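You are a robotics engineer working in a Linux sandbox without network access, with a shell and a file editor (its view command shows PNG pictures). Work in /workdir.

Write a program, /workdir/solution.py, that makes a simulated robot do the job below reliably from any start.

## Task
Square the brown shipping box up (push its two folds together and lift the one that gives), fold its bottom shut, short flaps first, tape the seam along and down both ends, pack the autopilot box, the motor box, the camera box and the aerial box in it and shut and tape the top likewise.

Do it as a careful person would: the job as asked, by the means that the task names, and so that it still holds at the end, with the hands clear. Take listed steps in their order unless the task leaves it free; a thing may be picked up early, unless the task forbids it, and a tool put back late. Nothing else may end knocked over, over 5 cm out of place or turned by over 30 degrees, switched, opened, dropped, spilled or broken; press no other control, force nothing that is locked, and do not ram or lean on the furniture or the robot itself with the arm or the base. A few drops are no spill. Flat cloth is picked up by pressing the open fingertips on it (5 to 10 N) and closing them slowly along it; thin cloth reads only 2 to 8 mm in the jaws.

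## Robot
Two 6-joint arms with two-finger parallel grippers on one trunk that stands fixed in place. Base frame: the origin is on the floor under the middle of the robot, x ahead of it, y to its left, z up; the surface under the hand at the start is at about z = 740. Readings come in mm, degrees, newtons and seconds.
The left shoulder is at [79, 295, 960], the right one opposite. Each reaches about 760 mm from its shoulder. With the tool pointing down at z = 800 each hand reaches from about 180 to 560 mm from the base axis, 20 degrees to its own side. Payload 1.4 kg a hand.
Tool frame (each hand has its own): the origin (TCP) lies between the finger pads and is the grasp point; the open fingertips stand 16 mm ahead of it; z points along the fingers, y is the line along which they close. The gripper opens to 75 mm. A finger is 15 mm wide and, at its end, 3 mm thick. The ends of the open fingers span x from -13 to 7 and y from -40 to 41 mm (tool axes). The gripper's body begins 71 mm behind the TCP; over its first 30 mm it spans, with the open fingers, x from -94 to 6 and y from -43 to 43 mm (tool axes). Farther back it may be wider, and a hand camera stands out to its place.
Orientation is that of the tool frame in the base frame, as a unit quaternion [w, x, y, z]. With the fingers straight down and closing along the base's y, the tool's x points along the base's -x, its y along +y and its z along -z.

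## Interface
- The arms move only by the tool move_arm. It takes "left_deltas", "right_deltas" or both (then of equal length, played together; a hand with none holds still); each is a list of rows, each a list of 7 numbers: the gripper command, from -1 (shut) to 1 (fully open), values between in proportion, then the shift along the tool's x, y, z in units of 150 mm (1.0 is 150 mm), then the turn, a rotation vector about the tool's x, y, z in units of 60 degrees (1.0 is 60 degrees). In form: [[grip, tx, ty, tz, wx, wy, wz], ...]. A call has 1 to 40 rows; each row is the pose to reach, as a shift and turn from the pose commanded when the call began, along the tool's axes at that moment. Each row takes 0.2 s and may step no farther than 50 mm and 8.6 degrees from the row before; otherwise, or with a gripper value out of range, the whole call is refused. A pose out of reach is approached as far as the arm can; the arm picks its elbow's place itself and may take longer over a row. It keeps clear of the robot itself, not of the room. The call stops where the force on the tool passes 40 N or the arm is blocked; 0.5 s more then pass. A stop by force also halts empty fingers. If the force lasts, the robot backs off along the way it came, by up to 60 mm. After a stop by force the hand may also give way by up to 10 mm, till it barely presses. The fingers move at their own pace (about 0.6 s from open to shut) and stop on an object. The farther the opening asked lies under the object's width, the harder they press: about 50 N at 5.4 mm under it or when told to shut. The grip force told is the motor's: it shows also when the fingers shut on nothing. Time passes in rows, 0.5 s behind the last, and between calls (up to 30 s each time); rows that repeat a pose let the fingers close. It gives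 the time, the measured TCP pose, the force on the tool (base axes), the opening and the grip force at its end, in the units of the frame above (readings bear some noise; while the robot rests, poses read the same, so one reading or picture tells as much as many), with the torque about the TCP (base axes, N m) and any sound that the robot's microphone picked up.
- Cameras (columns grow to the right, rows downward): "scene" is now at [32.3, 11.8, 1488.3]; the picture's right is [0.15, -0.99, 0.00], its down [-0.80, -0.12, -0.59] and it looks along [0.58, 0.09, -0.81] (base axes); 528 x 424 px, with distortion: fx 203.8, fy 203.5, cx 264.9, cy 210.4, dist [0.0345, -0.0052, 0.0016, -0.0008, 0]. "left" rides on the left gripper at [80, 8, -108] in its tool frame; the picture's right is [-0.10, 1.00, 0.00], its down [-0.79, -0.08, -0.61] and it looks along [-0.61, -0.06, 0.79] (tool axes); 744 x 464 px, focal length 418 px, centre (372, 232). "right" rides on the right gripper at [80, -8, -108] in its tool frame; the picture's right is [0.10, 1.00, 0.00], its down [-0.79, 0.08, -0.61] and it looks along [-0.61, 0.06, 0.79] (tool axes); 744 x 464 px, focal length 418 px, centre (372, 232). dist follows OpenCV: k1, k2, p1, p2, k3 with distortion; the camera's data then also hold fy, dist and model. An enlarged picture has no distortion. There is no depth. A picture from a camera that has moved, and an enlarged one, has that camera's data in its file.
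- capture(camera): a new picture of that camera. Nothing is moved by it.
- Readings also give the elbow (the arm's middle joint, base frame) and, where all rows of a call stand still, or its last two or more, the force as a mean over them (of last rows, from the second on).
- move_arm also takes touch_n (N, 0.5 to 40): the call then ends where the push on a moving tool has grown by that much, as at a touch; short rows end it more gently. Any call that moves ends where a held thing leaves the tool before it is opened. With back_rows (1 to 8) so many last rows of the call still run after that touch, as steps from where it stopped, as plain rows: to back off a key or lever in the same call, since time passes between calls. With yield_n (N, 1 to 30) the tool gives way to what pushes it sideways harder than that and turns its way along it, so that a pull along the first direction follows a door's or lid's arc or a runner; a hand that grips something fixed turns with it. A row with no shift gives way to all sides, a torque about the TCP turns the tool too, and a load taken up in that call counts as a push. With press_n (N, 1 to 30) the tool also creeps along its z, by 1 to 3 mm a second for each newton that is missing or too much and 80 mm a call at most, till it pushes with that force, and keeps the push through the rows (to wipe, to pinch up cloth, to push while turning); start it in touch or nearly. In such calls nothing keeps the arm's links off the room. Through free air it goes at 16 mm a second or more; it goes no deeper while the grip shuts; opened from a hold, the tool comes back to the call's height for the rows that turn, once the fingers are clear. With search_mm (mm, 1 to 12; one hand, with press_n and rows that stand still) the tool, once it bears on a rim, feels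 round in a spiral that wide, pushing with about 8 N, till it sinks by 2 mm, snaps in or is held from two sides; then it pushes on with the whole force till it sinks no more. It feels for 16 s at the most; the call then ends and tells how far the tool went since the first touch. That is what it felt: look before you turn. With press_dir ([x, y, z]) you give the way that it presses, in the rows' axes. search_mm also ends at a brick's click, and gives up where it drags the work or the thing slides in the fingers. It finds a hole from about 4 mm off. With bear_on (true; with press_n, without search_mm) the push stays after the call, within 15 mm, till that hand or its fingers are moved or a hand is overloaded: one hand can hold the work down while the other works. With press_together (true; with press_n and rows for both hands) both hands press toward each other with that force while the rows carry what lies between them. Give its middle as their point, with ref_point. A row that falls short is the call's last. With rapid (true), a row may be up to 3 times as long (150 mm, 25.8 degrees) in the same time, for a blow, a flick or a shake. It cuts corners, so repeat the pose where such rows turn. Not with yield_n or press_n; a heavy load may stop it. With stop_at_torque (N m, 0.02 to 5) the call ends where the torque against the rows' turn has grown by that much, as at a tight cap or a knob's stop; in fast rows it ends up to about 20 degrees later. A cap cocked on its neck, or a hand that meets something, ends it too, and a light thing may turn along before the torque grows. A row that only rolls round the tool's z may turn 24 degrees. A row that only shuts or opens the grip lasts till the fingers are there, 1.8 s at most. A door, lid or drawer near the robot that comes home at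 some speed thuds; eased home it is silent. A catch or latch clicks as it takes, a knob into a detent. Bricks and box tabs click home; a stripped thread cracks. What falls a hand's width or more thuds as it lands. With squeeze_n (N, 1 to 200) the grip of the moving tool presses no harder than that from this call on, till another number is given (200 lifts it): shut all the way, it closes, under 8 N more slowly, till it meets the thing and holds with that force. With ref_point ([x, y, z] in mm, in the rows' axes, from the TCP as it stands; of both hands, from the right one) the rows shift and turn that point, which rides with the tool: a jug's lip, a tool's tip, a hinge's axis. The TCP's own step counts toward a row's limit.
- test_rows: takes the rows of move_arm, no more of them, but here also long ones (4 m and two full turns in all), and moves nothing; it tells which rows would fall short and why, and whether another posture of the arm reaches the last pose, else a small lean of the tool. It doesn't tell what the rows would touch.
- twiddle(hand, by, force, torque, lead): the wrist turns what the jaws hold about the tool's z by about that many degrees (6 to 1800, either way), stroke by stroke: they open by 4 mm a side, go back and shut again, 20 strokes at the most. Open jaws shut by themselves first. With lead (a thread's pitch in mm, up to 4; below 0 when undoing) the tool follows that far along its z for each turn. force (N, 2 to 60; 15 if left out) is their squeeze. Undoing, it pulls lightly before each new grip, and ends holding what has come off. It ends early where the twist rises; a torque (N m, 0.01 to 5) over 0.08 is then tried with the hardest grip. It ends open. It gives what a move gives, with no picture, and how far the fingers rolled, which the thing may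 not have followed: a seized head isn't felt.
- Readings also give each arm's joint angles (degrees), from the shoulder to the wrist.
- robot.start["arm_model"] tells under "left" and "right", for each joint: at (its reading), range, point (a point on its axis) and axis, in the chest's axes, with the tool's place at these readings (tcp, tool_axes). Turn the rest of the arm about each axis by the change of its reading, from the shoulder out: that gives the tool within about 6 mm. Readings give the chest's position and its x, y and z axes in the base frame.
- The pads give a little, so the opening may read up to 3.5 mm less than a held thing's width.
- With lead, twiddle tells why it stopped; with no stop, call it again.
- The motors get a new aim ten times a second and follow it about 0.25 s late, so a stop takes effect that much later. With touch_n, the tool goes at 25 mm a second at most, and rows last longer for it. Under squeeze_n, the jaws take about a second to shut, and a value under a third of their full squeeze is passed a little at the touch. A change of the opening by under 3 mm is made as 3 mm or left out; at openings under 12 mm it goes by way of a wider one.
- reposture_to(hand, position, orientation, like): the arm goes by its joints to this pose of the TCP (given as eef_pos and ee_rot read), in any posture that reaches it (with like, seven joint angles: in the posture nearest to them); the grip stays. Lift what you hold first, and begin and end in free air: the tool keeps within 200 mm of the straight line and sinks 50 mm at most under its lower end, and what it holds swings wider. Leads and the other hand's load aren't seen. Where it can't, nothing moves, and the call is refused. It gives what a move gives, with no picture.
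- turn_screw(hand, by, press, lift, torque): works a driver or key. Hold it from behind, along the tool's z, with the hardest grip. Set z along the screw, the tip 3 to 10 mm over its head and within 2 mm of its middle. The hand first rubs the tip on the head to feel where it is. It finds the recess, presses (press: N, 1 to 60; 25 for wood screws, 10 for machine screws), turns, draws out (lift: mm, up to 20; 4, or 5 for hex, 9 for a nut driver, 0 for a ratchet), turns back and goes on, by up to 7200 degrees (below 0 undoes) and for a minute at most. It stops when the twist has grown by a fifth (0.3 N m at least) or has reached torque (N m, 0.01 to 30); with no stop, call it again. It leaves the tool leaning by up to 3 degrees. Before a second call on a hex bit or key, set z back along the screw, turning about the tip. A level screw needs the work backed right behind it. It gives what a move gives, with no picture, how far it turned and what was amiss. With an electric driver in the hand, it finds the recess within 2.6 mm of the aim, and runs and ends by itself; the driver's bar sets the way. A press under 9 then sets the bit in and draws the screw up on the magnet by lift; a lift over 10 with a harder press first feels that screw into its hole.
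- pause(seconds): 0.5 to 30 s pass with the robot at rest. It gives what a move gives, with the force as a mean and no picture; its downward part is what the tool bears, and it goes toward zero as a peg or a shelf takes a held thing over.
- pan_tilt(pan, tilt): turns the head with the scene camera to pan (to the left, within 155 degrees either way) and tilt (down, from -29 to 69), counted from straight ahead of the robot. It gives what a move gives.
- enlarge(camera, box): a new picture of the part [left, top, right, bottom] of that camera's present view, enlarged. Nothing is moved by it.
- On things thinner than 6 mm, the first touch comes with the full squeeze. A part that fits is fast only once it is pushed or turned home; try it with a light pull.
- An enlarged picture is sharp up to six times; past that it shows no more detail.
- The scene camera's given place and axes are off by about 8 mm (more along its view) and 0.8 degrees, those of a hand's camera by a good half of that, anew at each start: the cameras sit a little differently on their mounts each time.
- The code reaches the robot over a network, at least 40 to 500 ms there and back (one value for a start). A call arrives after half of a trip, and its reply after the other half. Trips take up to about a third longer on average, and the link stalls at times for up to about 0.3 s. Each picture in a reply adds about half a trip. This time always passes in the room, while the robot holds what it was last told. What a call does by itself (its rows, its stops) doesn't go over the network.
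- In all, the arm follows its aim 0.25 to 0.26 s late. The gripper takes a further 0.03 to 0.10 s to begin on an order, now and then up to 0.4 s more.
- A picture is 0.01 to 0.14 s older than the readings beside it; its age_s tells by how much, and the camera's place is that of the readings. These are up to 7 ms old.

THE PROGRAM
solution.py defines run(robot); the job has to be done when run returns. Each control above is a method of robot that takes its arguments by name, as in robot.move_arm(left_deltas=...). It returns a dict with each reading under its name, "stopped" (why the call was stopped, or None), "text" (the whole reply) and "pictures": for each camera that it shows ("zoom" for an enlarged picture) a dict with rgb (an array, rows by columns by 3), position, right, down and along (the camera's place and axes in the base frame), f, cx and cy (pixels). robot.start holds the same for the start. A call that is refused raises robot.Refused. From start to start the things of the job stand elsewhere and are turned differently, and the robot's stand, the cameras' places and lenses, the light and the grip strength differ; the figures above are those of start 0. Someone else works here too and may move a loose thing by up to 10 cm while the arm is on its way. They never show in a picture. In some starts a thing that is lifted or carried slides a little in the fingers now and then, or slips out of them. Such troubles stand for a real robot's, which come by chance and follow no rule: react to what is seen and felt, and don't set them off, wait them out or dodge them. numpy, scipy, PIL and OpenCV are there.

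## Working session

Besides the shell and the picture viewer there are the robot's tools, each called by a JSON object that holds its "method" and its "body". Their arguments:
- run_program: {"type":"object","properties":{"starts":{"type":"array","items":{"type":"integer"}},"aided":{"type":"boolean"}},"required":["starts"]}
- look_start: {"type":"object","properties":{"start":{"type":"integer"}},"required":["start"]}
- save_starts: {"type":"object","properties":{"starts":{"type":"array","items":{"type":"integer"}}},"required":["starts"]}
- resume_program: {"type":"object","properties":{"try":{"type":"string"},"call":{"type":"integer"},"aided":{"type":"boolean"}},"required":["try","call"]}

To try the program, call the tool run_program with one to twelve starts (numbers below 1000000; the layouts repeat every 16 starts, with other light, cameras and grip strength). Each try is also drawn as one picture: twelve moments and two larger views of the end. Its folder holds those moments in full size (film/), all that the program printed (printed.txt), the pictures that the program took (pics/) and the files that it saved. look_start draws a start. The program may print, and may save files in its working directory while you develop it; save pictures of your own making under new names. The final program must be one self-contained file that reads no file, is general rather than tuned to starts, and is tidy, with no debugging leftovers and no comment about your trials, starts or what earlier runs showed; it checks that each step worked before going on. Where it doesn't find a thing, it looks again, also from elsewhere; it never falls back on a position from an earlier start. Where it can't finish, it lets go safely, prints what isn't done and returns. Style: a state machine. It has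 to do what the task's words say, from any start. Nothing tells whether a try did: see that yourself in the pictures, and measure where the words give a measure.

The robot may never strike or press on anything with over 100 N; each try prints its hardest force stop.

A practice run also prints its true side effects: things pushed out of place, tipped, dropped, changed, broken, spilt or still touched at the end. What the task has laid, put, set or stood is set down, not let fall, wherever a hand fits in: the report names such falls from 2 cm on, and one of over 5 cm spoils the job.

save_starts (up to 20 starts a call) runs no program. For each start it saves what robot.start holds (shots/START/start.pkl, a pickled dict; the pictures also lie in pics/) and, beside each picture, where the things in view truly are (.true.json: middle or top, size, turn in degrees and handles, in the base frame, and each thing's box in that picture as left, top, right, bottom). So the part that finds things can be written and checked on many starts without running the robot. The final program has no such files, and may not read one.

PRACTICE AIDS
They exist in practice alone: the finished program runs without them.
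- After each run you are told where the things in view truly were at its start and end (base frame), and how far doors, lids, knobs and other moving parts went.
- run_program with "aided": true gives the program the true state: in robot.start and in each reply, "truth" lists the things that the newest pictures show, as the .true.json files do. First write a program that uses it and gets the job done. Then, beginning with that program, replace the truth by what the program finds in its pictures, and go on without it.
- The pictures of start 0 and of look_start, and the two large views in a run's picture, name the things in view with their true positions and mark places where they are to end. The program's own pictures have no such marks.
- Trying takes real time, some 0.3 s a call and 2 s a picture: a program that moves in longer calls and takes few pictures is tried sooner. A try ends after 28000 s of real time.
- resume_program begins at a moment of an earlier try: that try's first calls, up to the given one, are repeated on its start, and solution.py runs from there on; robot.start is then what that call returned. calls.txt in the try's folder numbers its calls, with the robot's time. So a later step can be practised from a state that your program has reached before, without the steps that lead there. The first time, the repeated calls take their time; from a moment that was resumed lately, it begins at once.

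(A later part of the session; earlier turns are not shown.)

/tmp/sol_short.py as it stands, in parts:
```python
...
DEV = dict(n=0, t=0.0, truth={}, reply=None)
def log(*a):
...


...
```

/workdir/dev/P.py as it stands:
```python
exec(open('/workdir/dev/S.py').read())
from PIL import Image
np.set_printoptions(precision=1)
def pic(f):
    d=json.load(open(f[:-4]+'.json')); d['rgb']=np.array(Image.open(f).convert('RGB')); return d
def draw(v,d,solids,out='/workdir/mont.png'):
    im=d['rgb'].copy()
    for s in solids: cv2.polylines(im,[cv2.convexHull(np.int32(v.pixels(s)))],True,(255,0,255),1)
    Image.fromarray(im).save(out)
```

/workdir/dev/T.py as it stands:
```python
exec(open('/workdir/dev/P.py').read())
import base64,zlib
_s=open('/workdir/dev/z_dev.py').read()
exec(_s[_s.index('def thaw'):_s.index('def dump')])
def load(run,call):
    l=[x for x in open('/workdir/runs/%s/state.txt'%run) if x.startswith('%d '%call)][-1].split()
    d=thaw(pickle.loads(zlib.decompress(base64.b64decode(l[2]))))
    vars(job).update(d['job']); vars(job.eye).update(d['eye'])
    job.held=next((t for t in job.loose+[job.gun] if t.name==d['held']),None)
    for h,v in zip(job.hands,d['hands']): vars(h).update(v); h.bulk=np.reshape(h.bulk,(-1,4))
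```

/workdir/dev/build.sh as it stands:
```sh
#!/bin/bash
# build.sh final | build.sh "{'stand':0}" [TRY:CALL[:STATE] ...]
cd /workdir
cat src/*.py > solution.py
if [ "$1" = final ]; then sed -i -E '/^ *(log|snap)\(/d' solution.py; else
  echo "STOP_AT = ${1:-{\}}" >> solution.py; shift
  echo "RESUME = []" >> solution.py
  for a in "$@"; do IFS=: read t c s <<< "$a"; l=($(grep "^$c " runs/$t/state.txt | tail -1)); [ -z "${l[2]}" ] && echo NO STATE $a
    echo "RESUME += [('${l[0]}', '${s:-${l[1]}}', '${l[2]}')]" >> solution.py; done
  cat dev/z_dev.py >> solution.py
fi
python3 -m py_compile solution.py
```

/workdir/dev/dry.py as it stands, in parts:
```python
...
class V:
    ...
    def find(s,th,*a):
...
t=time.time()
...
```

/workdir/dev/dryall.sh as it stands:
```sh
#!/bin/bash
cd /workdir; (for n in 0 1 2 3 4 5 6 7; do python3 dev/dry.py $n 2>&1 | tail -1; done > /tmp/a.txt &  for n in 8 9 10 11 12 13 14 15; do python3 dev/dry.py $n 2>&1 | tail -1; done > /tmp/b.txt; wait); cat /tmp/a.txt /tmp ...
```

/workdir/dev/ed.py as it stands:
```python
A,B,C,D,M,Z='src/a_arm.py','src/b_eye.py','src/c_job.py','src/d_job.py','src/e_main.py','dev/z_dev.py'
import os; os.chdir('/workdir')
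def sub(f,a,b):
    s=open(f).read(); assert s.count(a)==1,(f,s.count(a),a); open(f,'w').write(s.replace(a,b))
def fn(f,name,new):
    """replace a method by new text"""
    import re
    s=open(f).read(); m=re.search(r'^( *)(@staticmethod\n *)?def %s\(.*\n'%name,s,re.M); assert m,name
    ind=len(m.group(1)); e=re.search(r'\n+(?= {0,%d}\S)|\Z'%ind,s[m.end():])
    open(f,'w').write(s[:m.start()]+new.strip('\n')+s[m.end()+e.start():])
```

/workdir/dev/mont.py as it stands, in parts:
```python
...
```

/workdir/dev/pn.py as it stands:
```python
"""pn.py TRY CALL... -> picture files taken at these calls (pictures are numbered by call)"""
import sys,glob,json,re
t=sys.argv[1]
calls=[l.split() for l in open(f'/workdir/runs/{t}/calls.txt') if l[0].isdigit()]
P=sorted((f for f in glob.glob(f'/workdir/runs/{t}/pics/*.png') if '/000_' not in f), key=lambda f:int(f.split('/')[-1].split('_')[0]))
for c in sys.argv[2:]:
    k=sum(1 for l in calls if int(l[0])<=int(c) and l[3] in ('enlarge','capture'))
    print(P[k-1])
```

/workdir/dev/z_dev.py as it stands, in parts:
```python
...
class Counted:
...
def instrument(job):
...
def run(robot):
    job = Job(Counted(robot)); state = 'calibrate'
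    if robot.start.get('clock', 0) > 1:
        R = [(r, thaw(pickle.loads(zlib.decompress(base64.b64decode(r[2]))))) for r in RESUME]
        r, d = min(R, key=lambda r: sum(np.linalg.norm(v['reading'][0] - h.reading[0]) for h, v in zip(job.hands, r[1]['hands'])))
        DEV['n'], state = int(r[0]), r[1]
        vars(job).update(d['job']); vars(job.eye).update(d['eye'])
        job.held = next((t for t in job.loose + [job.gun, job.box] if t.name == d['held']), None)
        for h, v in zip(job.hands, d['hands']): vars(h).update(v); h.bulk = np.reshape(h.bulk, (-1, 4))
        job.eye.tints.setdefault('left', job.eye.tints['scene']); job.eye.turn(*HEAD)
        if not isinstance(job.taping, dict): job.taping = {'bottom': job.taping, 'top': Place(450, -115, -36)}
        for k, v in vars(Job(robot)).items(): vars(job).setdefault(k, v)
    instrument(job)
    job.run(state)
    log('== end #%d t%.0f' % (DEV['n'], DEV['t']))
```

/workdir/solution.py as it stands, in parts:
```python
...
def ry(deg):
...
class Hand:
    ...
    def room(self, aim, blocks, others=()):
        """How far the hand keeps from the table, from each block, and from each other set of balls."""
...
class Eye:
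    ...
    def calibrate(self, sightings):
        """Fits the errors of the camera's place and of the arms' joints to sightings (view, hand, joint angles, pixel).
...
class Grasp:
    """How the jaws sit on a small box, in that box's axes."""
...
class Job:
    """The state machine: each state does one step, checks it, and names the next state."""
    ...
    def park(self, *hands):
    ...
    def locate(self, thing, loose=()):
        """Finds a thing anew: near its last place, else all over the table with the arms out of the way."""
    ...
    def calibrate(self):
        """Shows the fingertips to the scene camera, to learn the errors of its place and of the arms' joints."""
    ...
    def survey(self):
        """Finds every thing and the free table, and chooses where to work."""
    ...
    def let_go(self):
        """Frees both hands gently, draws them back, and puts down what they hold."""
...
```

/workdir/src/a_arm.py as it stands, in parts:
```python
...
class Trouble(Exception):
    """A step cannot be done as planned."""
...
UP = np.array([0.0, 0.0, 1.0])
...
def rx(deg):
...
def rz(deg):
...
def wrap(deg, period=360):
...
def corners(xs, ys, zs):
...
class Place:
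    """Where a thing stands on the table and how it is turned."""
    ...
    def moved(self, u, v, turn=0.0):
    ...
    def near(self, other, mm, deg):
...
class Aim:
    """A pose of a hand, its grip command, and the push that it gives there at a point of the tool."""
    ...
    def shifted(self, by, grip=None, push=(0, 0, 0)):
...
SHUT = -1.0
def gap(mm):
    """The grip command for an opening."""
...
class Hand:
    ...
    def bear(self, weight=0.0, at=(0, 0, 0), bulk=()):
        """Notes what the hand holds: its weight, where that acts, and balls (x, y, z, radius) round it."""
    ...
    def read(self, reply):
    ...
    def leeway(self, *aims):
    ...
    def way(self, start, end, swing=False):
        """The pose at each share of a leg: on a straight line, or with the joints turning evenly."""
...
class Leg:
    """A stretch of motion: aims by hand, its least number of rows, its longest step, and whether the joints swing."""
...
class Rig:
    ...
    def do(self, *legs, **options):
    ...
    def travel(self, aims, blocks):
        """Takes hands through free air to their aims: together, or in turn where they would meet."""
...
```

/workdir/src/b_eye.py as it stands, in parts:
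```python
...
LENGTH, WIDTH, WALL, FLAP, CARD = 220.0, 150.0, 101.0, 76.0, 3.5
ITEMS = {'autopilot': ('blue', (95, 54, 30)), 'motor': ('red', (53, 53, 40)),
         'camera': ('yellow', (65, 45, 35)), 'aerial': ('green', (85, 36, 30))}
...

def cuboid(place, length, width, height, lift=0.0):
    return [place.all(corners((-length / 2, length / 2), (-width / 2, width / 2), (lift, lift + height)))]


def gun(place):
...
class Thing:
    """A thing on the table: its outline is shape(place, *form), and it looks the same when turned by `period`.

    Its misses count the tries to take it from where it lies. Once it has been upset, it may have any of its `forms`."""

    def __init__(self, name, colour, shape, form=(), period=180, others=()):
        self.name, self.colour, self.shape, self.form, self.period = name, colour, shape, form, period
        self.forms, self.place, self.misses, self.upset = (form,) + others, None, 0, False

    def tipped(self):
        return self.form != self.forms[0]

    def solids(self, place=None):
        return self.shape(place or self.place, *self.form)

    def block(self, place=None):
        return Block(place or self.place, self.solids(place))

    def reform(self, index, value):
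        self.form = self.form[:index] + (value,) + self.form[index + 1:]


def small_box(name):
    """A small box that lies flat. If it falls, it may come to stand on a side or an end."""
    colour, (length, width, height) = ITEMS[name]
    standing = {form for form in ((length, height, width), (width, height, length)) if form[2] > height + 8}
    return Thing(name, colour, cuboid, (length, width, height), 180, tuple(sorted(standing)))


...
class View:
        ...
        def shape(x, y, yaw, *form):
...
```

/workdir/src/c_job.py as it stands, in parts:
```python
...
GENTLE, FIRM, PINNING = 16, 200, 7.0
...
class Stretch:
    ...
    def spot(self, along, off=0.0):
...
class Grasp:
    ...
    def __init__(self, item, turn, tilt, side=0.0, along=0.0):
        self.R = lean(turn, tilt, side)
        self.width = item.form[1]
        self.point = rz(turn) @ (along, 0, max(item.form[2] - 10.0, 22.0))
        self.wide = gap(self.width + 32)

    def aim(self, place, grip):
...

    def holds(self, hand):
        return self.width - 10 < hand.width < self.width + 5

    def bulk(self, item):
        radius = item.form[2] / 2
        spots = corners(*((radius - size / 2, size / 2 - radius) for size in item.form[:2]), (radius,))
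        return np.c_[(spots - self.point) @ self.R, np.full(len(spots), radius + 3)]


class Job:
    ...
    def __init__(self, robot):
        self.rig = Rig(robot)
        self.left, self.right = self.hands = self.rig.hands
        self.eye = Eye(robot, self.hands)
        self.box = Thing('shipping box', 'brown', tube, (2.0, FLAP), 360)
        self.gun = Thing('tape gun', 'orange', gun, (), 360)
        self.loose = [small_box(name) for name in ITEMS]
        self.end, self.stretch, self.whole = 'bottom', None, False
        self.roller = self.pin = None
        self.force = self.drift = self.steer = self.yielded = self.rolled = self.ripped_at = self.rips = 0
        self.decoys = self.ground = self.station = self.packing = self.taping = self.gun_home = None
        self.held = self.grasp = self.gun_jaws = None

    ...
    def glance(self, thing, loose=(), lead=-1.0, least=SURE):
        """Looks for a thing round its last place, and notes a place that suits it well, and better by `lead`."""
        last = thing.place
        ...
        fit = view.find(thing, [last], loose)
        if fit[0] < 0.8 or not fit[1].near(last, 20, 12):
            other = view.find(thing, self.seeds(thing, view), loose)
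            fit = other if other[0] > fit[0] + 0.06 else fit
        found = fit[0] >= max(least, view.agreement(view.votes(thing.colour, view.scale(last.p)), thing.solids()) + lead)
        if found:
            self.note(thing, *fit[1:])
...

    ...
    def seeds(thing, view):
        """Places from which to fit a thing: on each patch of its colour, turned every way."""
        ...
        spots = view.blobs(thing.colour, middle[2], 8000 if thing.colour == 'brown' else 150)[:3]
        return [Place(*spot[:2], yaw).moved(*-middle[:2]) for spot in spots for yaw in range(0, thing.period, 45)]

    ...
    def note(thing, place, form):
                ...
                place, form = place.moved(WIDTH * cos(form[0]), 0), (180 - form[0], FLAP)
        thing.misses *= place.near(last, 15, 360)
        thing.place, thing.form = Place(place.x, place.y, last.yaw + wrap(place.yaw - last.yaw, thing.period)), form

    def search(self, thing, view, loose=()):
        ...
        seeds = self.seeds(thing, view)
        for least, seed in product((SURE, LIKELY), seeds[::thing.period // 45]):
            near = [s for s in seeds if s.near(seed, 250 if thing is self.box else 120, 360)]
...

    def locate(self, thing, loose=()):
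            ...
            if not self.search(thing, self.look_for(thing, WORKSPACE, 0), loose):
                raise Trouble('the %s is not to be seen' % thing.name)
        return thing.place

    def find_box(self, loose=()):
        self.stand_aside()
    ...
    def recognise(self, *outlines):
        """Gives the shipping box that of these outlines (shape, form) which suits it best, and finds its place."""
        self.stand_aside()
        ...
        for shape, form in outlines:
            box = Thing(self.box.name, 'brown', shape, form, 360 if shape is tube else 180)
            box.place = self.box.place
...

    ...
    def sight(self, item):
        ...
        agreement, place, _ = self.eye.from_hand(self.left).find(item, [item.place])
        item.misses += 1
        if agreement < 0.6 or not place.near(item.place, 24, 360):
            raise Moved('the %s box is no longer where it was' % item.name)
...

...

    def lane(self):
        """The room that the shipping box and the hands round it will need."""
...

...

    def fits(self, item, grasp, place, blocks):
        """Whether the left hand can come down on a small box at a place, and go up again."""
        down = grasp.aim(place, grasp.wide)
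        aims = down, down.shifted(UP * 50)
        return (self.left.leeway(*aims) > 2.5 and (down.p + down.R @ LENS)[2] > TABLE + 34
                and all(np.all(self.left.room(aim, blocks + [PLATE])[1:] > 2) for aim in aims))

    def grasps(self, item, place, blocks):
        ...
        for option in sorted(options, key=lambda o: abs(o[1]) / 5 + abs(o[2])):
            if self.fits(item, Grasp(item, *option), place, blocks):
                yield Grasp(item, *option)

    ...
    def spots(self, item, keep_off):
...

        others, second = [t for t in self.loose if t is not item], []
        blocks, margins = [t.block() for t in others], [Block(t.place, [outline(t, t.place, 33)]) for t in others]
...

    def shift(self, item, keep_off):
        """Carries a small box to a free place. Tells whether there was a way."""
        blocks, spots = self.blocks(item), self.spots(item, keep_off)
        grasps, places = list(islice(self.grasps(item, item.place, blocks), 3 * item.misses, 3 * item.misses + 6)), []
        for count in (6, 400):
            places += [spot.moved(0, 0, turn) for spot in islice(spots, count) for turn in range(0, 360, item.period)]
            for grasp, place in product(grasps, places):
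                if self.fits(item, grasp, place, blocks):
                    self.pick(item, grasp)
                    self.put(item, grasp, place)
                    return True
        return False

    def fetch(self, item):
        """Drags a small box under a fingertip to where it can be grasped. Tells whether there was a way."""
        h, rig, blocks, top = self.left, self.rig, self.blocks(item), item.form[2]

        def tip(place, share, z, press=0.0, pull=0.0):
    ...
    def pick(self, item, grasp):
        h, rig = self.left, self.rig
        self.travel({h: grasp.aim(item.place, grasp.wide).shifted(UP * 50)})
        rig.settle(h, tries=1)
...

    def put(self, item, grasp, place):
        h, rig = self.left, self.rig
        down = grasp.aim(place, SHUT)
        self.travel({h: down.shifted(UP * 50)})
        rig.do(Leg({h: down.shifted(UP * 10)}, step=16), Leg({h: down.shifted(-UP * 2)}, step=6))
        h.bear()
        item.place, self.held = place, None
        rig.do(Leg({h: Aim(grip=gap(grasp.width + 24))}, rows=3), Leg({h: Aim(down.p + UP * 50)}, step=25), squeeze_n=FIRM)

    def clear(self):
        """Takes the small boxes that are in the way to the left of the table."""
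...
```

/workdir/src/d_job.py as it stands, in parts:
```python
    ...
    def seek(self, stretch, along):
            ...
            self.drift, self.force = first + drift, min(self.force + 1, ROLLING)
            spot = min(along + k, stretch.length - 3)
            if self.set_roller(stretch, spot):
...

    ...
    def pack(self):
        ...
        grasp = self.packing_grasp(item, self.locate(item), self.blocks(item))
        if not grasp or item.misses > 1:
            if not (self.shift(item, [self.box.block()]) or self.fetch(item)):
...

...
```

```bash
cd /workdir && python3 - <<'E'
exec(open('/workdir/dev/ed.py').read())
sub(B,'''    """A thing on the table: its outline is shape(place, *form), and it looks the same when turned by `period`.

    Its misses count the tries to take it from where it lies. Once it has been upset, it may have any of its `forms`."""

    def __init__(self, name, colour, shape, form=(), period=180, others=()):
        self.name, self.colour, self.shape, self.form, self.period = name, colour, shape, form, period
        self.forms, self.place, self.misses, self.upset = (form,) + others, None, 0, False
''','''    """A thing on the table, whose outline is shape(place, *form).

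    Its misses count the tries to take it from where it lies. While it may be upset, it can have any of its forms."""

    def __init__(self, name, colour, shape, form=(), *other_forms):
        self.name, self.colour, self.shape, self.form, self.forms = name, colour, shape, form, (form,) + other_forms
        self.place, self.misses, self.upset = None, 0, False

    @property
    def period(self):
        """The turn after which it looks the same."""
        if self.shape is cuboid and self.form[0] == self.form[1]:
            return 90
        return 180 if self.shape in (cuboid, carton) else 360
''')
sub(B,"(length, width, height), 180, tuple(sorted(standing)))","(length, width, height), *sorted(standing))")
sub(B,"def cuboid(place, length, width, height, lift=0.0):","def cuboid(place, length, width, height):")
sub(B,"(lift, lift + height)","(0, height)")
sub(C,"tube, (2.0, FLAP), 360)","tube, (2.0, FLAP))")
sub(C,"'orange', gun, (), 360)","'orange', gun)")
sub(C,"shape, form, 360 if shape is tube else 180)","shape, form)")
sub(C,'''        if fit[0] < 0.8 or not fit[1].near(last, 20, 12):
            other = view.find(thing, self.seeds(thing, view), loose)
            fit = other if other[0] > fit[0] + 0.06 else fit
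''','''        if thing.upset or fit[0] < 0.8 or not fit[1].near(last, 20, 12):
            other = view.find(thing, self.seeds(thing, view), loose)
            fit = other if other[0] > fit[0] + (0.01 if thing.upset else 0.06) else fit
''')
sub(C,"for yaw in range(0, thing.period, 45)]","for yaw in range(0, max(thing.period, 180), 45)]")
sub(C,"seeds[::thing.period // 45]","seeds[::max(thing.period, 180) // 45]")
sub(C,'''        thing.misses *= place.near(last, 15, 360)
        thing.place, thing.form = Place(place.x, place.y, last.yaw + wrap(place.yaw - last.yaw, thing.period)), form
''','''        thing.form, thing.misses = form, thing.misses * place.near(last, 15, 360)
        thing.place = Place(place.x, place.y, last.yaw + wrap(place.yaw - last.yaw, thing.period))
''')
sub(C,'''                raise Trouble('the %s is not to be seen' % thing.name)
        return thing.place
''','''                raise Trouble('the %s is not to be seen' % thing.name)
        thing.upset = False
        return thing.place
''')
sub(C,"        item.misses += 1\n","        item.misses, item.upset = item.misses + 1, True\n")
sub(C,'''        self.wide = gap(self.width + 32)
''','''        self.wide, self.way_out = gap(self.width + 32), UP * 50
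''')
sub(C,'''    def holds(self, hand):''','''    def above(self, place, grip):
        return self.aim(place, grip).shifted(place.R @ self.way_out)

    def toppling(self, item, side):
        """The grasp as a standing box leans to one side and is about to fall flat, in the axes that it will have then."""
        grasp, (length, width, height) = copy(self), item.form
        axes, roll = rz(90 * (height > length)), rx(52 * side)
        grasp.R, grasp.wide, grasp.way_out = axes @ roll @ self.R, gap(width + 16), axes @ (0, -45 * side, 25)
        grasp.point = axes @ (roll @ (self.point + (0, side * width / 2, 0)) + (0, side * height / 2, 5))
        return grasp

    def holds(self, hand):''')
fn(C,'bulk','''
    def bulk(self, item):
        radius = min(item.form) / 2
        spots = corners(*((radius - size / 2, size / 2 - radius) for size in item.form)) + UP * item.form[2] / 2
        return np.c_[(spots - self.point) @ self.R, np.full(len(spots), radius + 3)]
''')
sub(C,'''        aims = down, down.shifted(UP * 50)
        return (self''','''        aims = down, grasp.above(place, grasp.wide)
        return (self''')
sub(C,"def fits(self, item, grasp, place, blocks):","def fits(self, grasp, place, blocks):")
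s=open(C).read().replace("self.fits(item, ","self.fits("); open(C,'w').write(s)
sub(C,"others, second = [t for t in self.loose if t is not item], []","others, second = [t for t in self.loose if t.name != item.name], []")
fn(C,'shift','''
    def shift(self, item, keep_off):
        """Carries a small box to a free place and lays it flat there. Tells whether there was a way."""
        flat, blocks, places = small_box(item.name), self.blocks(item), []
        spots = self.spots(flat, keep_off)
        grasps = list(islice(self.grasps(item, item.place, blocks), 3 * item.misses, 3 * item.misses + 6))
        ways = [(g, g.toppling(item, side)) for g in grasps for side in (1, -1)] if item.tipped() else list(zip(grasps, grasps))
        for count in (6, 400):
            places += [spot.moved(0, 0, turn) for spot in islice(spots, count) for turn in range(0, 360, flat.period)]
            for (grasp, laying), place in product(ways, places):
                if self.fits(laying, place, blocks):
                    self.pick(item, grasp)
                    self.put(item, laying, place)
                    item.upset, item.form = item.tipped(), flat.form
                    return True
        return False
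''')
sub(C,"self.travel({h: grasp.aim(item.place, grasp.wide).shifted(UP * 50)})","self.travel({h: grasp.above(item.place, grasp.wide)})")
fn(C,'put','''
    def put(self, item, grasp, place):
        h, rig = self.left, self.rig
        down, wide = grasp.aim(place, SHUT), min(gap(grasp.width + 24), grasp.wide)
        self.travel({h: grasp.above(place, SHUT)})
        rig.do(Leg({h: down.shifted(UP * 10)}, step=16), Leg({h: down.shifted(-UP * 2)}, step=6))
        h.bear()
        item.place, self.held = place, None
        rig.do(Leg({h: Aim(grip=wide)}, rows=3), Leg({h: grasp.above(place, wide)}, step=15), squeeze_n=FIRM)
''')
sub(D,"if not grasp or item.misses > 1:","if not grasp or item.misses > 1 or item.tipped():")
sub(D,"spot = min(along + k, stretch.length - 3)","spot = min(along + k, stretch.length - 3) if self.rips else k % 3")
sub(C,"self.place, self.misses" if False else "    def lane(self):","    def lane(self):")
E
sed -i "s/        for k, v in vars(Job(robot)).items(): vars(job).setdefault(k, v)/&\n        for t in job.loose + [job.gun, job.box]:\n            if 'forms' not in vars(t): t.forms, t.upset = small_box(t.name).forms if t.name in ITEMS else (t.form,), t.name in ITEMS/" dev/z_dev.py
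grep -n "period\|Thing(" dev/dry.py; dev/build.sh "{}"; time (Z=1 dev/dryall.sh | cut -c1-150)
```

```text
61:    pl=job.box.place; job.box=S.Thing('shipping box','brown',*o[0]); job.box.place=S.Place(455,-25,-90) if st=='check_stand' else pl
0 cpu11 t833 c4 d2 p7 finish 
1 cpu11 t843 c5 d3 p5 finish 
2 cpu10 t822 c5 d2 p5 finish 
3 cpu9 t820 c4 d2 p6 finish 
4 cpu9 t775 c3 d2 p5 finish 
5 cpu10 t795 c3 d2 p6 finish 
6 cpu10 t826 c5 d2 p5 finish 
7 cpu10 t821 c4 d2 p6 finish 
8 cpu10 t774 c2 d2 p6 finish 
9 cpu10 t826 c5 d2 p5 finish 
10 cpu10 t805 c4 d3 p5 finish 
11 cpu9 t825 c5 d2 p5 finish 
12 cpu9 t747 c2 d2 p5 finish 
13 cpu11 t831 c4 d2 p7 finish 
14 cpu12 t853 c5 d3 p6 finish 
15 cpu11 t813 c4 d2 p6 finish 
real	1m26.021s
user	2m47.381s
sys	0m1.117s
```

```bash
cd /workdir && cat > /tmp/t2.py <<'E'
exec(open('/workdir/dev/T.py').read())
import time
load('090_start32',460)
job.gun.forms=job.box.forms=((),)
rng=np.random.default_rng(0)
job.pick=lambda i,g: None
res=[]
job.put=lambda i,g,p: res.append((round(p.x),round(p.y),round(p.yaw),np.round(g.point),round(L.leeway(g.aim(p,SHUT)))))
for name in ITEMS:
    for form in small_box(name).forms[1:]:
        ok=0;t=time.time();res.clear()
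        for k in range(12):
            it=small_box(name); it.form=form; it.place=Place(rng.uniform(330,560),rng.uniform(190,400),rng.uniform(0,180))
            job.loose=[it]
            ok+=job.shift(it,[job.box.block()])
        print(name,form,ok,'%.1fs'%((time.time()-t)/12),res[:3])
E
python3 /tmp/t2.py
```

```text
autopilot (54, 30, 95) 12 0.1s [(350, 260, -90, array([-10.,   0.,  69.]), 30), (350, 260, 90, array([10., -0., 69.]), 30), (350, 260, -90, array([-10.,   0.,  69.]), 30)]
autopilot (95, 30, 54) 12 0.1s [(360, 260, 90, array([ 0., -2., 44.]), 19), (360, 260, -90, array([ 0.,  2., 44.]), 19), (360, 260, -90, array([ 0.,  2., 44.]), 19)]
motor (53, 40, 53) 12 0.1s [(350, 260, 0, array([ 0., -5., 47.]), 32), (350, 260, 180, array([ 0.,  5., 47.]), 32), (350, 260, 180, array([ 0.,  5., 47.]), 33)]
camera (45, 35, 65) 12 0.0s [(350, 260, -90, array([-0.,  0., 53.]), 31), (350, 260, -90, array([-0.,  0., 53.]), 31), (350, 260, 90, array([ 0., -0., 53.]), 31)]
camera (65, 35, 45) 12 0.1s [(360, 260, -90, array([ 0.,  6., 40.]), 20), (360, 275, 90, array([ 0., -6., 40.]), 12), (360, 260, -90, array([ 0.,  6., 40.]), 20)]
aerial (36, 30, 85) 12 0.0s [(350, 260, -90, array([-7.,  0., 63.]), 33), (350, 260, -90, array([-7.,  0., 63.]), 30), (350, 260, -90, array([-7.,  0., 63.]), 30)]
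```

```bash
cd /workdir && cat dev/x.sh; cat > dev/x92.py <<'E'
def run(robot):
    job = Job(Counted(robot)); instrument(job); h, rig = job.left, job.rig
    job.calibrate(); job.survey()
    while job.clear() == 'clear': pass
    side = job.gun.place.y > -540 if False else VARIANT(robot)
    for item in job.loose:
        try:
            job.park(h); job.locate(item)
            blocks, done = job.blocks(item), False
            spots = list(islice(job.spots(item, [job.box.block()]), 200))
            L_, W_, H_ = item.form
            for turn, tilt in product(range(0, 360, item.period), (0, 15, -15) if side else (30, 42, 50)):
                g = Grasp(item, turn, tilt, 0, 0 if side else -L_ / 2 + 20)
                if not job.fits(g, item.place, blocks): continue
                for spot, t, s in product(spots, (0, 180), (1, -1)):
                    l = copy(g); roll = rx(72 * s) if side else rz(turn) @ ry(90) @ rz(-turn)
                    low = min((corners((-L_ / 2, L_ / 2), (-W_ / 2, W_ / 2), (-H_ / 2, H_ / 2)) @ roll.T)[:, 2])
                    l.R, l.point = roll @ g.R, roll @ (g.point - UP * H_ / 2) + UP * (-low + (10 if side else 1))
                    l.way_out, l.wide = -55 * l.R[:, 2] + UP * 8, gap(g.width + (8 if side else 24))
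                    if job.fits(l, spot.moved(0, 0, t), blocks) and h.room(l.aim(spot.moved(0, 0, t), l.wide), [])[0] > -6:
                        job.pick(item, g); job.put(item, l, spot.moved(0, 0, t)); done = True; break
                if done: break
            log('STOOD', item.name, done)
            for k in range(3):
                job.park(h); job.locate(item)
                log('FORM', item.name, item.form, DEV['truth'].get(item.name + ' box', {}).get('centre'))
                if not item.tipped(): break
                log('SHIFT', job.shift(item, [job.box.block()]))
        except Trouble as e:
            log('!!', e); job.let_go()
def VARIANT(robot):
    return robot.start['left_eef_pos'][0] * 10 % 2 >= 1
E
python3 - <<'E'
import pickle
for s in (4,8,12,1,2,5):
    d=pickle.load(open('/workdir/shots/%d/start.pkl'%s,'rb')); print(s,d['left_eef_pos'][0]*10%2>=1,end='; ')
E
dev/x.sh dev/x92.py; tail -3 solution.py
```

```text
#!/bin/bash
cd /workdir; dev/build.sh "{}"; cat $1 >> solution.py; python3 -m py_compile solution.py
4 False; 8 True; 12 True; 1 False; 2 False; 5 False;             log('!!', e); job.let_go()
def VARIANT(robot):
    return robot.start['left_eef_pos'][0] * 10 % 2 >= 1
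```

{"method": "run_program", "body": {"starts": [4,12], "aided": true}}

```text
start 4: the program ran to its end; ended at 294 s after 162 calls; force stops 0; side effects: autopilot box was let fall 4 cm into its place; picture: runs/092_start4/film.png
truly, at the start (base frame, mm): brown shipping box middle [406.0, -73.0, 742.0], turned -60.0 degrees; autopilot box middle [319.0, 166.0, 755.0], turned 80.0 degrees; brown shipping box inside top [367.0, -96.0, 818.0], turned -60.0 degrees; motor box middle [428.0, 309.0, 760.0], turned 86.0 degrees; camera box middle [341.0, 288.0, 757.0], turned -178.0 degrees; aerial box middle [480.0, 168.0, 755.0], turned -115.0 degrees; brown shipping box left bottom flap middle [315.0, -86.0, 748.0], turned to 0.0 degrees (shut 90.0, open 0.0); brown shipping box front bottom flap middle [329.0, -118.0, 742.0], turned to 0.0 degrees (shut 90.0, open 0.0); brown shipping box left wall middle [388.0, -43.0, 748.0], turned to 2.0 degrees (shut 90.0, open 0.0); brown shipping box left top flap middle [461.0, 0.0, 748.0], turned to 0.0 degrees (shut 90.0, open 0.0); brown shipping box back bottom flap middle [405.0, -247.0, 751.0], turned to 0.0 degrees (shut 90.0, open 0.0); brown shipping box front top flap middle [482.0, -28.0, 742.0], turned to 0.0 degrees (shut 90.0, open 0.0); brown shipping box back wall middle [482.0, -202.0, 751.0], turned to 178.0 degrees (shut 90.0, open 0.0); brown shipping box back top flap middle [558.0, -157.0, 751.0], turned to 0.0 degrees (shut 90.0, open 0.0)
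truly, at the end (base frame, mm): autopilot box middle [374.0, 413.0, 787.0], turned 81.0 degrees; brown shipping box inside top [367.0, -96.0, 818.0], turned -60.0 degrees; motor box middle [412.0, 226.0, 760.0], turned -1.0 degrees; camera box middle [291.0, 263.0, 757.0], turned 92.0 degrees; aerial box middle [280.0, 400.0, 755.0], turned 89.0 degrees; brown shipping box left top flap middle [461.0, 0.0, 748.0], turned to 0.0 degrees (shut 90.0, open 0.0); brown shipping box left wall middle [388.0, -43.0, 748.0], turned to 2.0 degrees (shut 90.0, open 0.0)
truly, parts that move: brown shipping box left bottom flap turns from 90 (shut) to 0 (open) degrees: 0 at the start, 0 to 0 on the way, 0 at the end; brown shipping box front bottom flap turns from 90 (shut) to 0 (open) degrees: 0 at the start, 0 to 0 on the way, 0 at the end; brown shipping box left wall turns from 90 (shut) to 0 (open) degrees: 2 at the start, 2 to 2 on the way, 2 at the end; brown shipping box left top flap turns from 90 (shut) to 0 (open) degrees: 0 at the start, 0 to 0 on the way, 0 at the end; brown shipping box back bottom flap turns from 90 (shut) to 0 (open) degrees: 0 at the start, 0 to 0 on the way, 0 at the end; brown shipping box front top flap turns from 90 (shut) to 0 (open) degrees: 0 at the start, 0 to 0 on the way, 0 at the end; brown shipping box back wall turns from 90 (shut) to 0 (open) degrees: 178 at the start, 178 to 178 on the way, 178 at the end; brown shipping box back top flap turns from 90 (shut) to 0 (open) degrees: 0 at the start, 0 to 0 on the way, 0 at the end

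start 12: the program ran to its end; ended at 181 s after 111 calls; force stops 0; side effects: spares aerial on the floor; spares aerial was dropped, not set down; spares board was dropped, not set down; autopilot box was let fall 7 cm into its place; picture: runs/092_start12/film.png
truly, at the start (base frame, mm): brown shipping box middle [460.0, 26.0, 742.0], turned -81.0 degrees; autopilot box middle [297.0, 362.0, 755.0], turned 94.0 degrees; brown shipping box inside top [416.0, 19.0, 818.0], turned -81.0 degrees; motor box middle [429.0, 304.0, 760.0], turned -36.0 degrees; camera box middle [603.0, 285.0, 757.0], turned -61.0 degrees; aerial box middle [256.0, 121.0, 755.0], turned -14.0 degrees; brown shipping box left bottom flap middle [370.0, 47.0, 748.0], turned to 0.0 degrees (shut 90.0, open 0.0); brown shipping box front bottom flap middle [372.0, 12.0, 742.0], turned to 0.0 degrees (shut 90.0, open 0.0); brown shipping box back bottom flap middle [397.0, -136.0, 751.0], turned to 0.0 degrees (shut 90.0, open 0.0); brown shipping box left wall middle [454.0, 61.0, 748.0], turned to 2.0 degrees (shut 90.0, open 0.0); brown shipping box back wall middle [485.0, -122.0, 751.0], turned to 178.0 degrees (shut 90.0, open 0.0); brown shipping box left top flap middle [538.0, 75.0, 748.0], turned to 0.0 degrees (shut 90.0, open 0.0); brown shipping box front top flap middle [547.0, 41.0, 742.0], turned to 0.0 degrees (shut 90.0, open 0.0); brown shipping box back top flap middle [572.0, -107.0, 751.0], turned to 0.0 degrees (shut 90.0, open 0.0)
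truly, at the end (base frame, mm): autopilot box middle [321.0, 372.0, 755.0], turned 11.0 degrees; brown shipping box inside top [416.0, 19.0, 818.0], turned -81.0 degrees; motor box middle [367.0, 199.0, 760.0], turned 2.0 degrees; camera box middle [603.0, 285.0, 757.0], turned -61.0 degrees; aerial box middle [499.0, 544.0, 18.0], turned 164.0 degrees; red tape gun middle [443.0, -504.0, 769.0], turned 26.0 degrees
truly, parts that move: brown shipping box left bottom flap turns from 90 (shut) to 0 (open) degrees: 0 at the start, 0 to 0 on the way, 0 at the end; brown shipping box front bottom flap turns from 90 (shut) to 0 (open) degrees: 0 at the start, 0 to 0 on the way, 0 at the end; brown shipping box back bottom flap turns from 90 (shut) to 0 (open) degrees: 0 at the start, 0 to 0 on the way, 0 at the end; brown shipping box left wall turns from 90 (shut) to 0 (open) degrees: 2 at the start, 2 to 2 on the way, 2 at the end; brown shipping box back wall turns from 90 (shut) to 0 (open) degrees: 178 at the start, 178 to 178 on the way, 178 at the end; brown shipping box left top flap turns from 90 (shut) to 0 (open) degrees: 0 at the start, 0 to 0 on the way, 0 at the end; brown shipping box front top flap turns from 90 (shut) to 0 (open) degrees: 0 at the start, 0 to 0 on the way, 0 at the end; brown shipping box back top flap turns from 90 (shut) to 0 (open) degrees: 0 at the start, 0 to 0 on the way, 0 at the end
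```

```bash
cd /workdir && for s in 4 12; do grep 'STOOD\|FORM\|SHIFT\|!!\|thud' runs/092_start$s/log.txt | cut -c1-150; echo; done
```

```text
STOOD autopilot True
FORM autopilot (np.float64(54.0), np.float64(30.0), np.float64(95.0)) [374.0, 413.0, 787.0]
!! the autopilot box was missed
STOOD motor True
FORM motor (np.float64(53.0), np.float64(40.0), np.float64(53.0)) [466.0, 260.0, 767.0]
SHIFT True
FORM motor (np.float64(53.0), np.float64(40.0), np.float64(53.0)) [412.0, 229.0, 760.0]
!! the motor box was missed
STOOD camera True
FORM camera (np.float64(45.0), np.float64(35.0), np.float64(65.0)) [281.0, 256.0, 772.0]
SHIFT True
FORM camera (np.float64(65.0), np.float64(45.0), np.float64(35.0)) [291.0, 263.0, 757.0]
!! the aerial box is no longer where it was

STOOD autopilot True
FORM autopilot (np.float64(95.0), np.float64(54.0), np.float64(30.0)) [324.0, 356.0, 755.0]
STOOD motor True
FORM motor (np.float64(53.0), np.float64(40.0), np.float64(53.0)) [367.0, 199.0, 760.0]
!! the motor box was missed
STOOD camera False
FORM camera (np.float64(65.0), np.float64(45.0), np.float64(35.0)) [603.0, 285.0, 757.0]
STOOD aerial True
 .withdraw:921 #107 t178 L[167 497 972] e[-1 -1 -3] r1 F[0 -1 0] w44 !thud 
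!! the aerial is not to be seen
```

```bash
cd /workdir && awk '/STOOD autopilot/{n=1} n' runs/092_start4/log.txt | cut -c1-140 | head -75; grep -B12 'STOOD autopilot' runs/092_start4/log.txt | cut -c1-140
```

```text
STOOD autopilot True
 .withdraw:921 #85 t139 L[163 512 977] e[-2 -4 -3] r1 F[1 -1 -2] w75 
 see #86 autopilot ok [0.79, 0.75] (382 428 107) err(8 14 30) 
FORM autopilot (np.float64(54.0), np.float64(30.0), np.float64(95.0)) [374.0, 413.0, 787.0]
 .pick:1185 #87 t143 L[382 428 856] e[1 1 -3] r0 F[-4 -1 0] w62 
 hand #89 autopilot [0.84] vs scene (-4 2 62) err(4 16 -88)
 .pick:1188 #90 t146 L[383 426 833] e[2 -1 24] r0 F[0 3 16] w62 
 .pick:1193 #93 t150 L[382 429 844] e[0 2 -15] r0 F[-2 -1 -2] w75 
!! the autopilot box was missed
== let_go #93 t150
 .relax:1913 #94 t151 L[382 429 844] e[0 0 0] r0 F[0 0 0] w75 R[77 -521 975] e[-1 1 0] r0 F[0 -2 0] w0 
 .draw_back:1921 #95 t153 L[381 427 907] e[-1 -2 -2] r0 F[-1 0 -2] w75 
 .withdraw:921 #96 t155 L[164 514 980] e[-1 -2 1] r1 F[2 2 1] w75 
 see #97 motor ok [0.93, 0.93] (449 326 85) err(1 4 -1) 
 .pick:1185 #98 t160 L[450 327 809] e[0 0 3] r1 F[-2 0 1] w75 
 hand #100 motor [0.91] vs scene (4 -4 6) err(5 -1 5)
 .pick:1188 #101 t163 L[451 325 755] e[0 0 -1] r0 F[1 1 2] w75 
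 .pick:1191 #102 t167 L[450 325 753] e[-2 0 -3] r1 F[0 1 2] w50 
 .pick:1197 #103 t168 L[450 326 805] e[-2 1 -1] r0 F[0 1 -2] w50 
 .put:1202 #104 t172 L[461 289 803] e[1 1 1] r1 F[-1 -1 1] w50 
 .put:1203 #105 t175 L[468 251 786] e[8 10 22] r2 F[-4 3 10] w49 
 .put:1206 #106 t177 L[461 290 803] e[1 1 1] r1 F[-3 -2 0] w75 
STOOD motor True
 .withdraw:921 #107 t181 L[164 519 979] e[-1 3 0] r0 F[1 2 3] w75 
 see #108 motor ok [0.88, 0.97] (467 263 5) err(1 3 31) 
FORM motor (np.float64(53.0), np.float64(40.0), np.float64(53.0)) [466.0, 260.0, 767.0]
 .pick:1185 #109 t186 L[462 258 819] e[-4 -5 2] r0 F[-1 1 -1] w72 
 hand #111 motor [0.91] vs scene (1 -5 -2) err(1 -2 29)
 .pick:1188 #112 t189 L[469 260 765] e[2 0 -2] r0 F[0 0 1] w72 
 .pick:1191 #115 t195 L[464 261 763] e[-3 2 -4] r1 F[1 0 0] w39 
 .pick:1197 #116 t197 L[469 261 819] e[2 2 2] r0 F[3 0 -2] w39 
 .put:1202 #117 t202 L[393 232 801] e[1 2 -1] r1 F[0 0 -1] w39 
 .put:1203 #118 t203 L[440 230 776] e[2 0 1] r1 F[-1 0 1] w39 
 .put:1206 #119 t206 L[393 229 804] e[1 -1 2] r0 F[1 1 -2] w56 
SHIFT True
 .withdraw:921 #120 t212 L[164 515 978] e[-1 -1 -1] r1 F[-1 -1 -1] w56 
 see #121 motor ok [0.89, 0.91] (406 233 -1) err(-6 4 -1) 
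FORM motor (np.float64(53.0), np.float64(40.0), np.float64(53.0)) [412.0, 229.0, 760.0]
 .pick:1185 #122 t216 L[404 234 816] e[-2 1 -1] r0 F[-1 1 1] w72 
 hand #124 motor [0.83] vs scene (-1 -5 10) err(-7 -2 9)
 .pick:1188 #125 t219 L[405 228 769] e[0 -1 2] r0 F[0 -1 1] w72 
 .pick:1191 #127 t224 L[405 230 765] e[0 0 -2] r0 F[-1 0 1] w51 
 .pick:1193 #128 t226 L[405 231 815] e[0 2 -2] r1 F[-3 0 -2] w75 
!! the motor box was missed
== let_go #128 t226
 .relax:1913 #129 t227 L[406 231 816] e[0 0 0] r0 F[2 -1 0] w75 R[76 -518 976] e[-1 1 1] r0 F[0 -2 0] w0 
 .draw_back:1921 #130 t229 L[403 232 876] e[-2 1 -4] r1 F[-1 1 -2] w75 
 .withdraw:921 #131 t232 L[165 518 981] e[0 2 2] r1 F[1 0 0] w75 
 see #132 camera ok [0.98] (341 290 3) err(0 4 0) 
 .pick:1185 #133 t236 L[336 288 801] e[-1 -1 0] r0 F[0 1 1] w75 
 hand #134 camera [0.98] vs scene (0 -7 -2) err(0 -3 -3)
 .pick:1188 #135 t238 L[335 284 751] e[-1 -1 0] r1 F[0 1 2] w75 
 .pick:1191 #136 t242 L[334 284 749] e[-3 -1 -2] r1 F[-1 1 2] w45 
 .pick:1197 #137 t244 L[339 284 804] e[3 -1 2] r1 F[-1 0 -2] w45 
 .put:1202 #138 t249 L[282 218 815] e[2 -1 2] r0 F[-2 2 1] w45 
 .put:1203 #139 t251 L[280 265 794] e[0 -1 18] r3 F[-4 -2 9] w45 
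 .put:1206 #140 t253 L[281 218 812] e[1 0 -1] r0 F[0 1 -1] w69 
STOOD camera True
 .withdraw:921 #141 t259 L[167 516 980] e[2 0 0] r0 F[3 2 1] w69 
 see #142 camera ok [0.85, 0.99] (280 261 -180) err(-1 5 -90) 
FORM camera (np.float64(45.0), np.float64(35.0), np.float64(65.0)) [281.0, 256.0, 772.0]
 .pick:1185 #143 t263 L[281 258 826] e[1 -3 -3] r0 F[0 1 2] w66 
 hand #145 camera [0.98] vs scene (-2 -6 -1) err(-2 -1 90)
 .pick:1188 #146 t266 L[276 258 781] e[-3 1 2] r0 F[1 0 2] w66 
 .pick:1191 #149 t272 L[282 257 778] e[2 0 -1] r0 F[-2 0 0] w35 
 .pick:1197 #150 t274 L[280 257 832] e[1 0 3] r1 F[1 0 -2] w35 
 .put:1202 #151 t276 L[289 292 809] e[-1 0 1] r0 F[-2 -2 0] w35 
 .put:1203 #152 t278 L[289 246 783] e[-1 -2 2] r1 F[0 0 2] w35 
 .put:1206 #153 t280 L[289 292 806] e[-1 -1 -2] r1 F[0 0 -2] w51 
SHIFT True
 .withdraw:921 #154 t284 L[164 515 978] e[-1 -1 -2] r0 F[1 1 -1] w51 
 see #155 camera ok [0.99, 0.99] (290 267 92) err(-1 4 0) 
FORM camera (np.float64(65.0), np.float64(45.0), np.float64(35.0)) [291.0, 263.0, 757.0]
 .withdraw:921 #156 t286 L[164 515 978] e[-1 -1 -1] r0 F[1 0 -1] w51 
 see #157 aerial ok [0.93] (280 405 -92) err(0 5 -1) 
 see #71 camera ok [0.98] (341 291 2) err(0 3 0) 
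 see #72 aerial ok [0.93] (280 405 -92) err(0 5 -1) 
 .withdraw:921 #73 t110 L[166 516 979] e[1 0 0] r0 F[0 -1 -2] w75 
 see #74 autopilot ok [0.87] (363 433 -92) err(2 18 -1) 
 .pick:1185 #75 t113 L[360 414 798] e[-2 0 0] r0 F[-2 0 1] w75 
 hand #76 autopilot [0.75] vs scene (4 6 2) err(5 24 1)
 .pick:1188 #77 t116 L[363 417 747] e[-1 0 -2] r0 F[0 -1 2] w75 
 .pick:1191 #80 t121 L[362 417 747] e[-2 0 -1] r0 F[-2 0 1] w53 
 .pick:1197 #81 t122 L[366 417 803] e[2 0 5] r0 F[0 0 -3] w53 
 .put:1202 #82 t129 L[362 367 848] e[2 -3 4] r1 F[-1 1 0] w53 
 .put:1203 #83 t131 L[370 416 830] e[10 -1 24] r4 F[-4 -2 11] w53 
 .put:1206 #84 t134 L[361 369 844] e[1 -1 0] r0 F[0 1 -2] w75 
STOOD autopilot True
```

```bash
cd /workdir && ls runs/092_start4/pics | tail -4; python3 dev/mont.py 4 380 $(python3 dev/pn.py 092_start4 74 76 86 89 121 124 157 160); tail -5 runs/092_start4/log.txt | cut -c1-150
```

```text
186_zoom.json
186_zoom.png
190_left.json
190_left.png
 hand #160 aerial [0.73] vs scene (5 24 2) err(5 28 1)
!! the aerial box is no longer where it was
== let_go #160 t290
 .relax:1913 #161 t292 L[278 390 796] e[-1 0 -1] r0 F[-1 1 2] w68 R[75 -516 976] e[-1 1 1] r0 F[0 -1 0] w0 
 .draw_back:1921 #162 t294 L[277 364 854] e[-1 -1 -1] r0 F[-1 0 -3] w68 
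```

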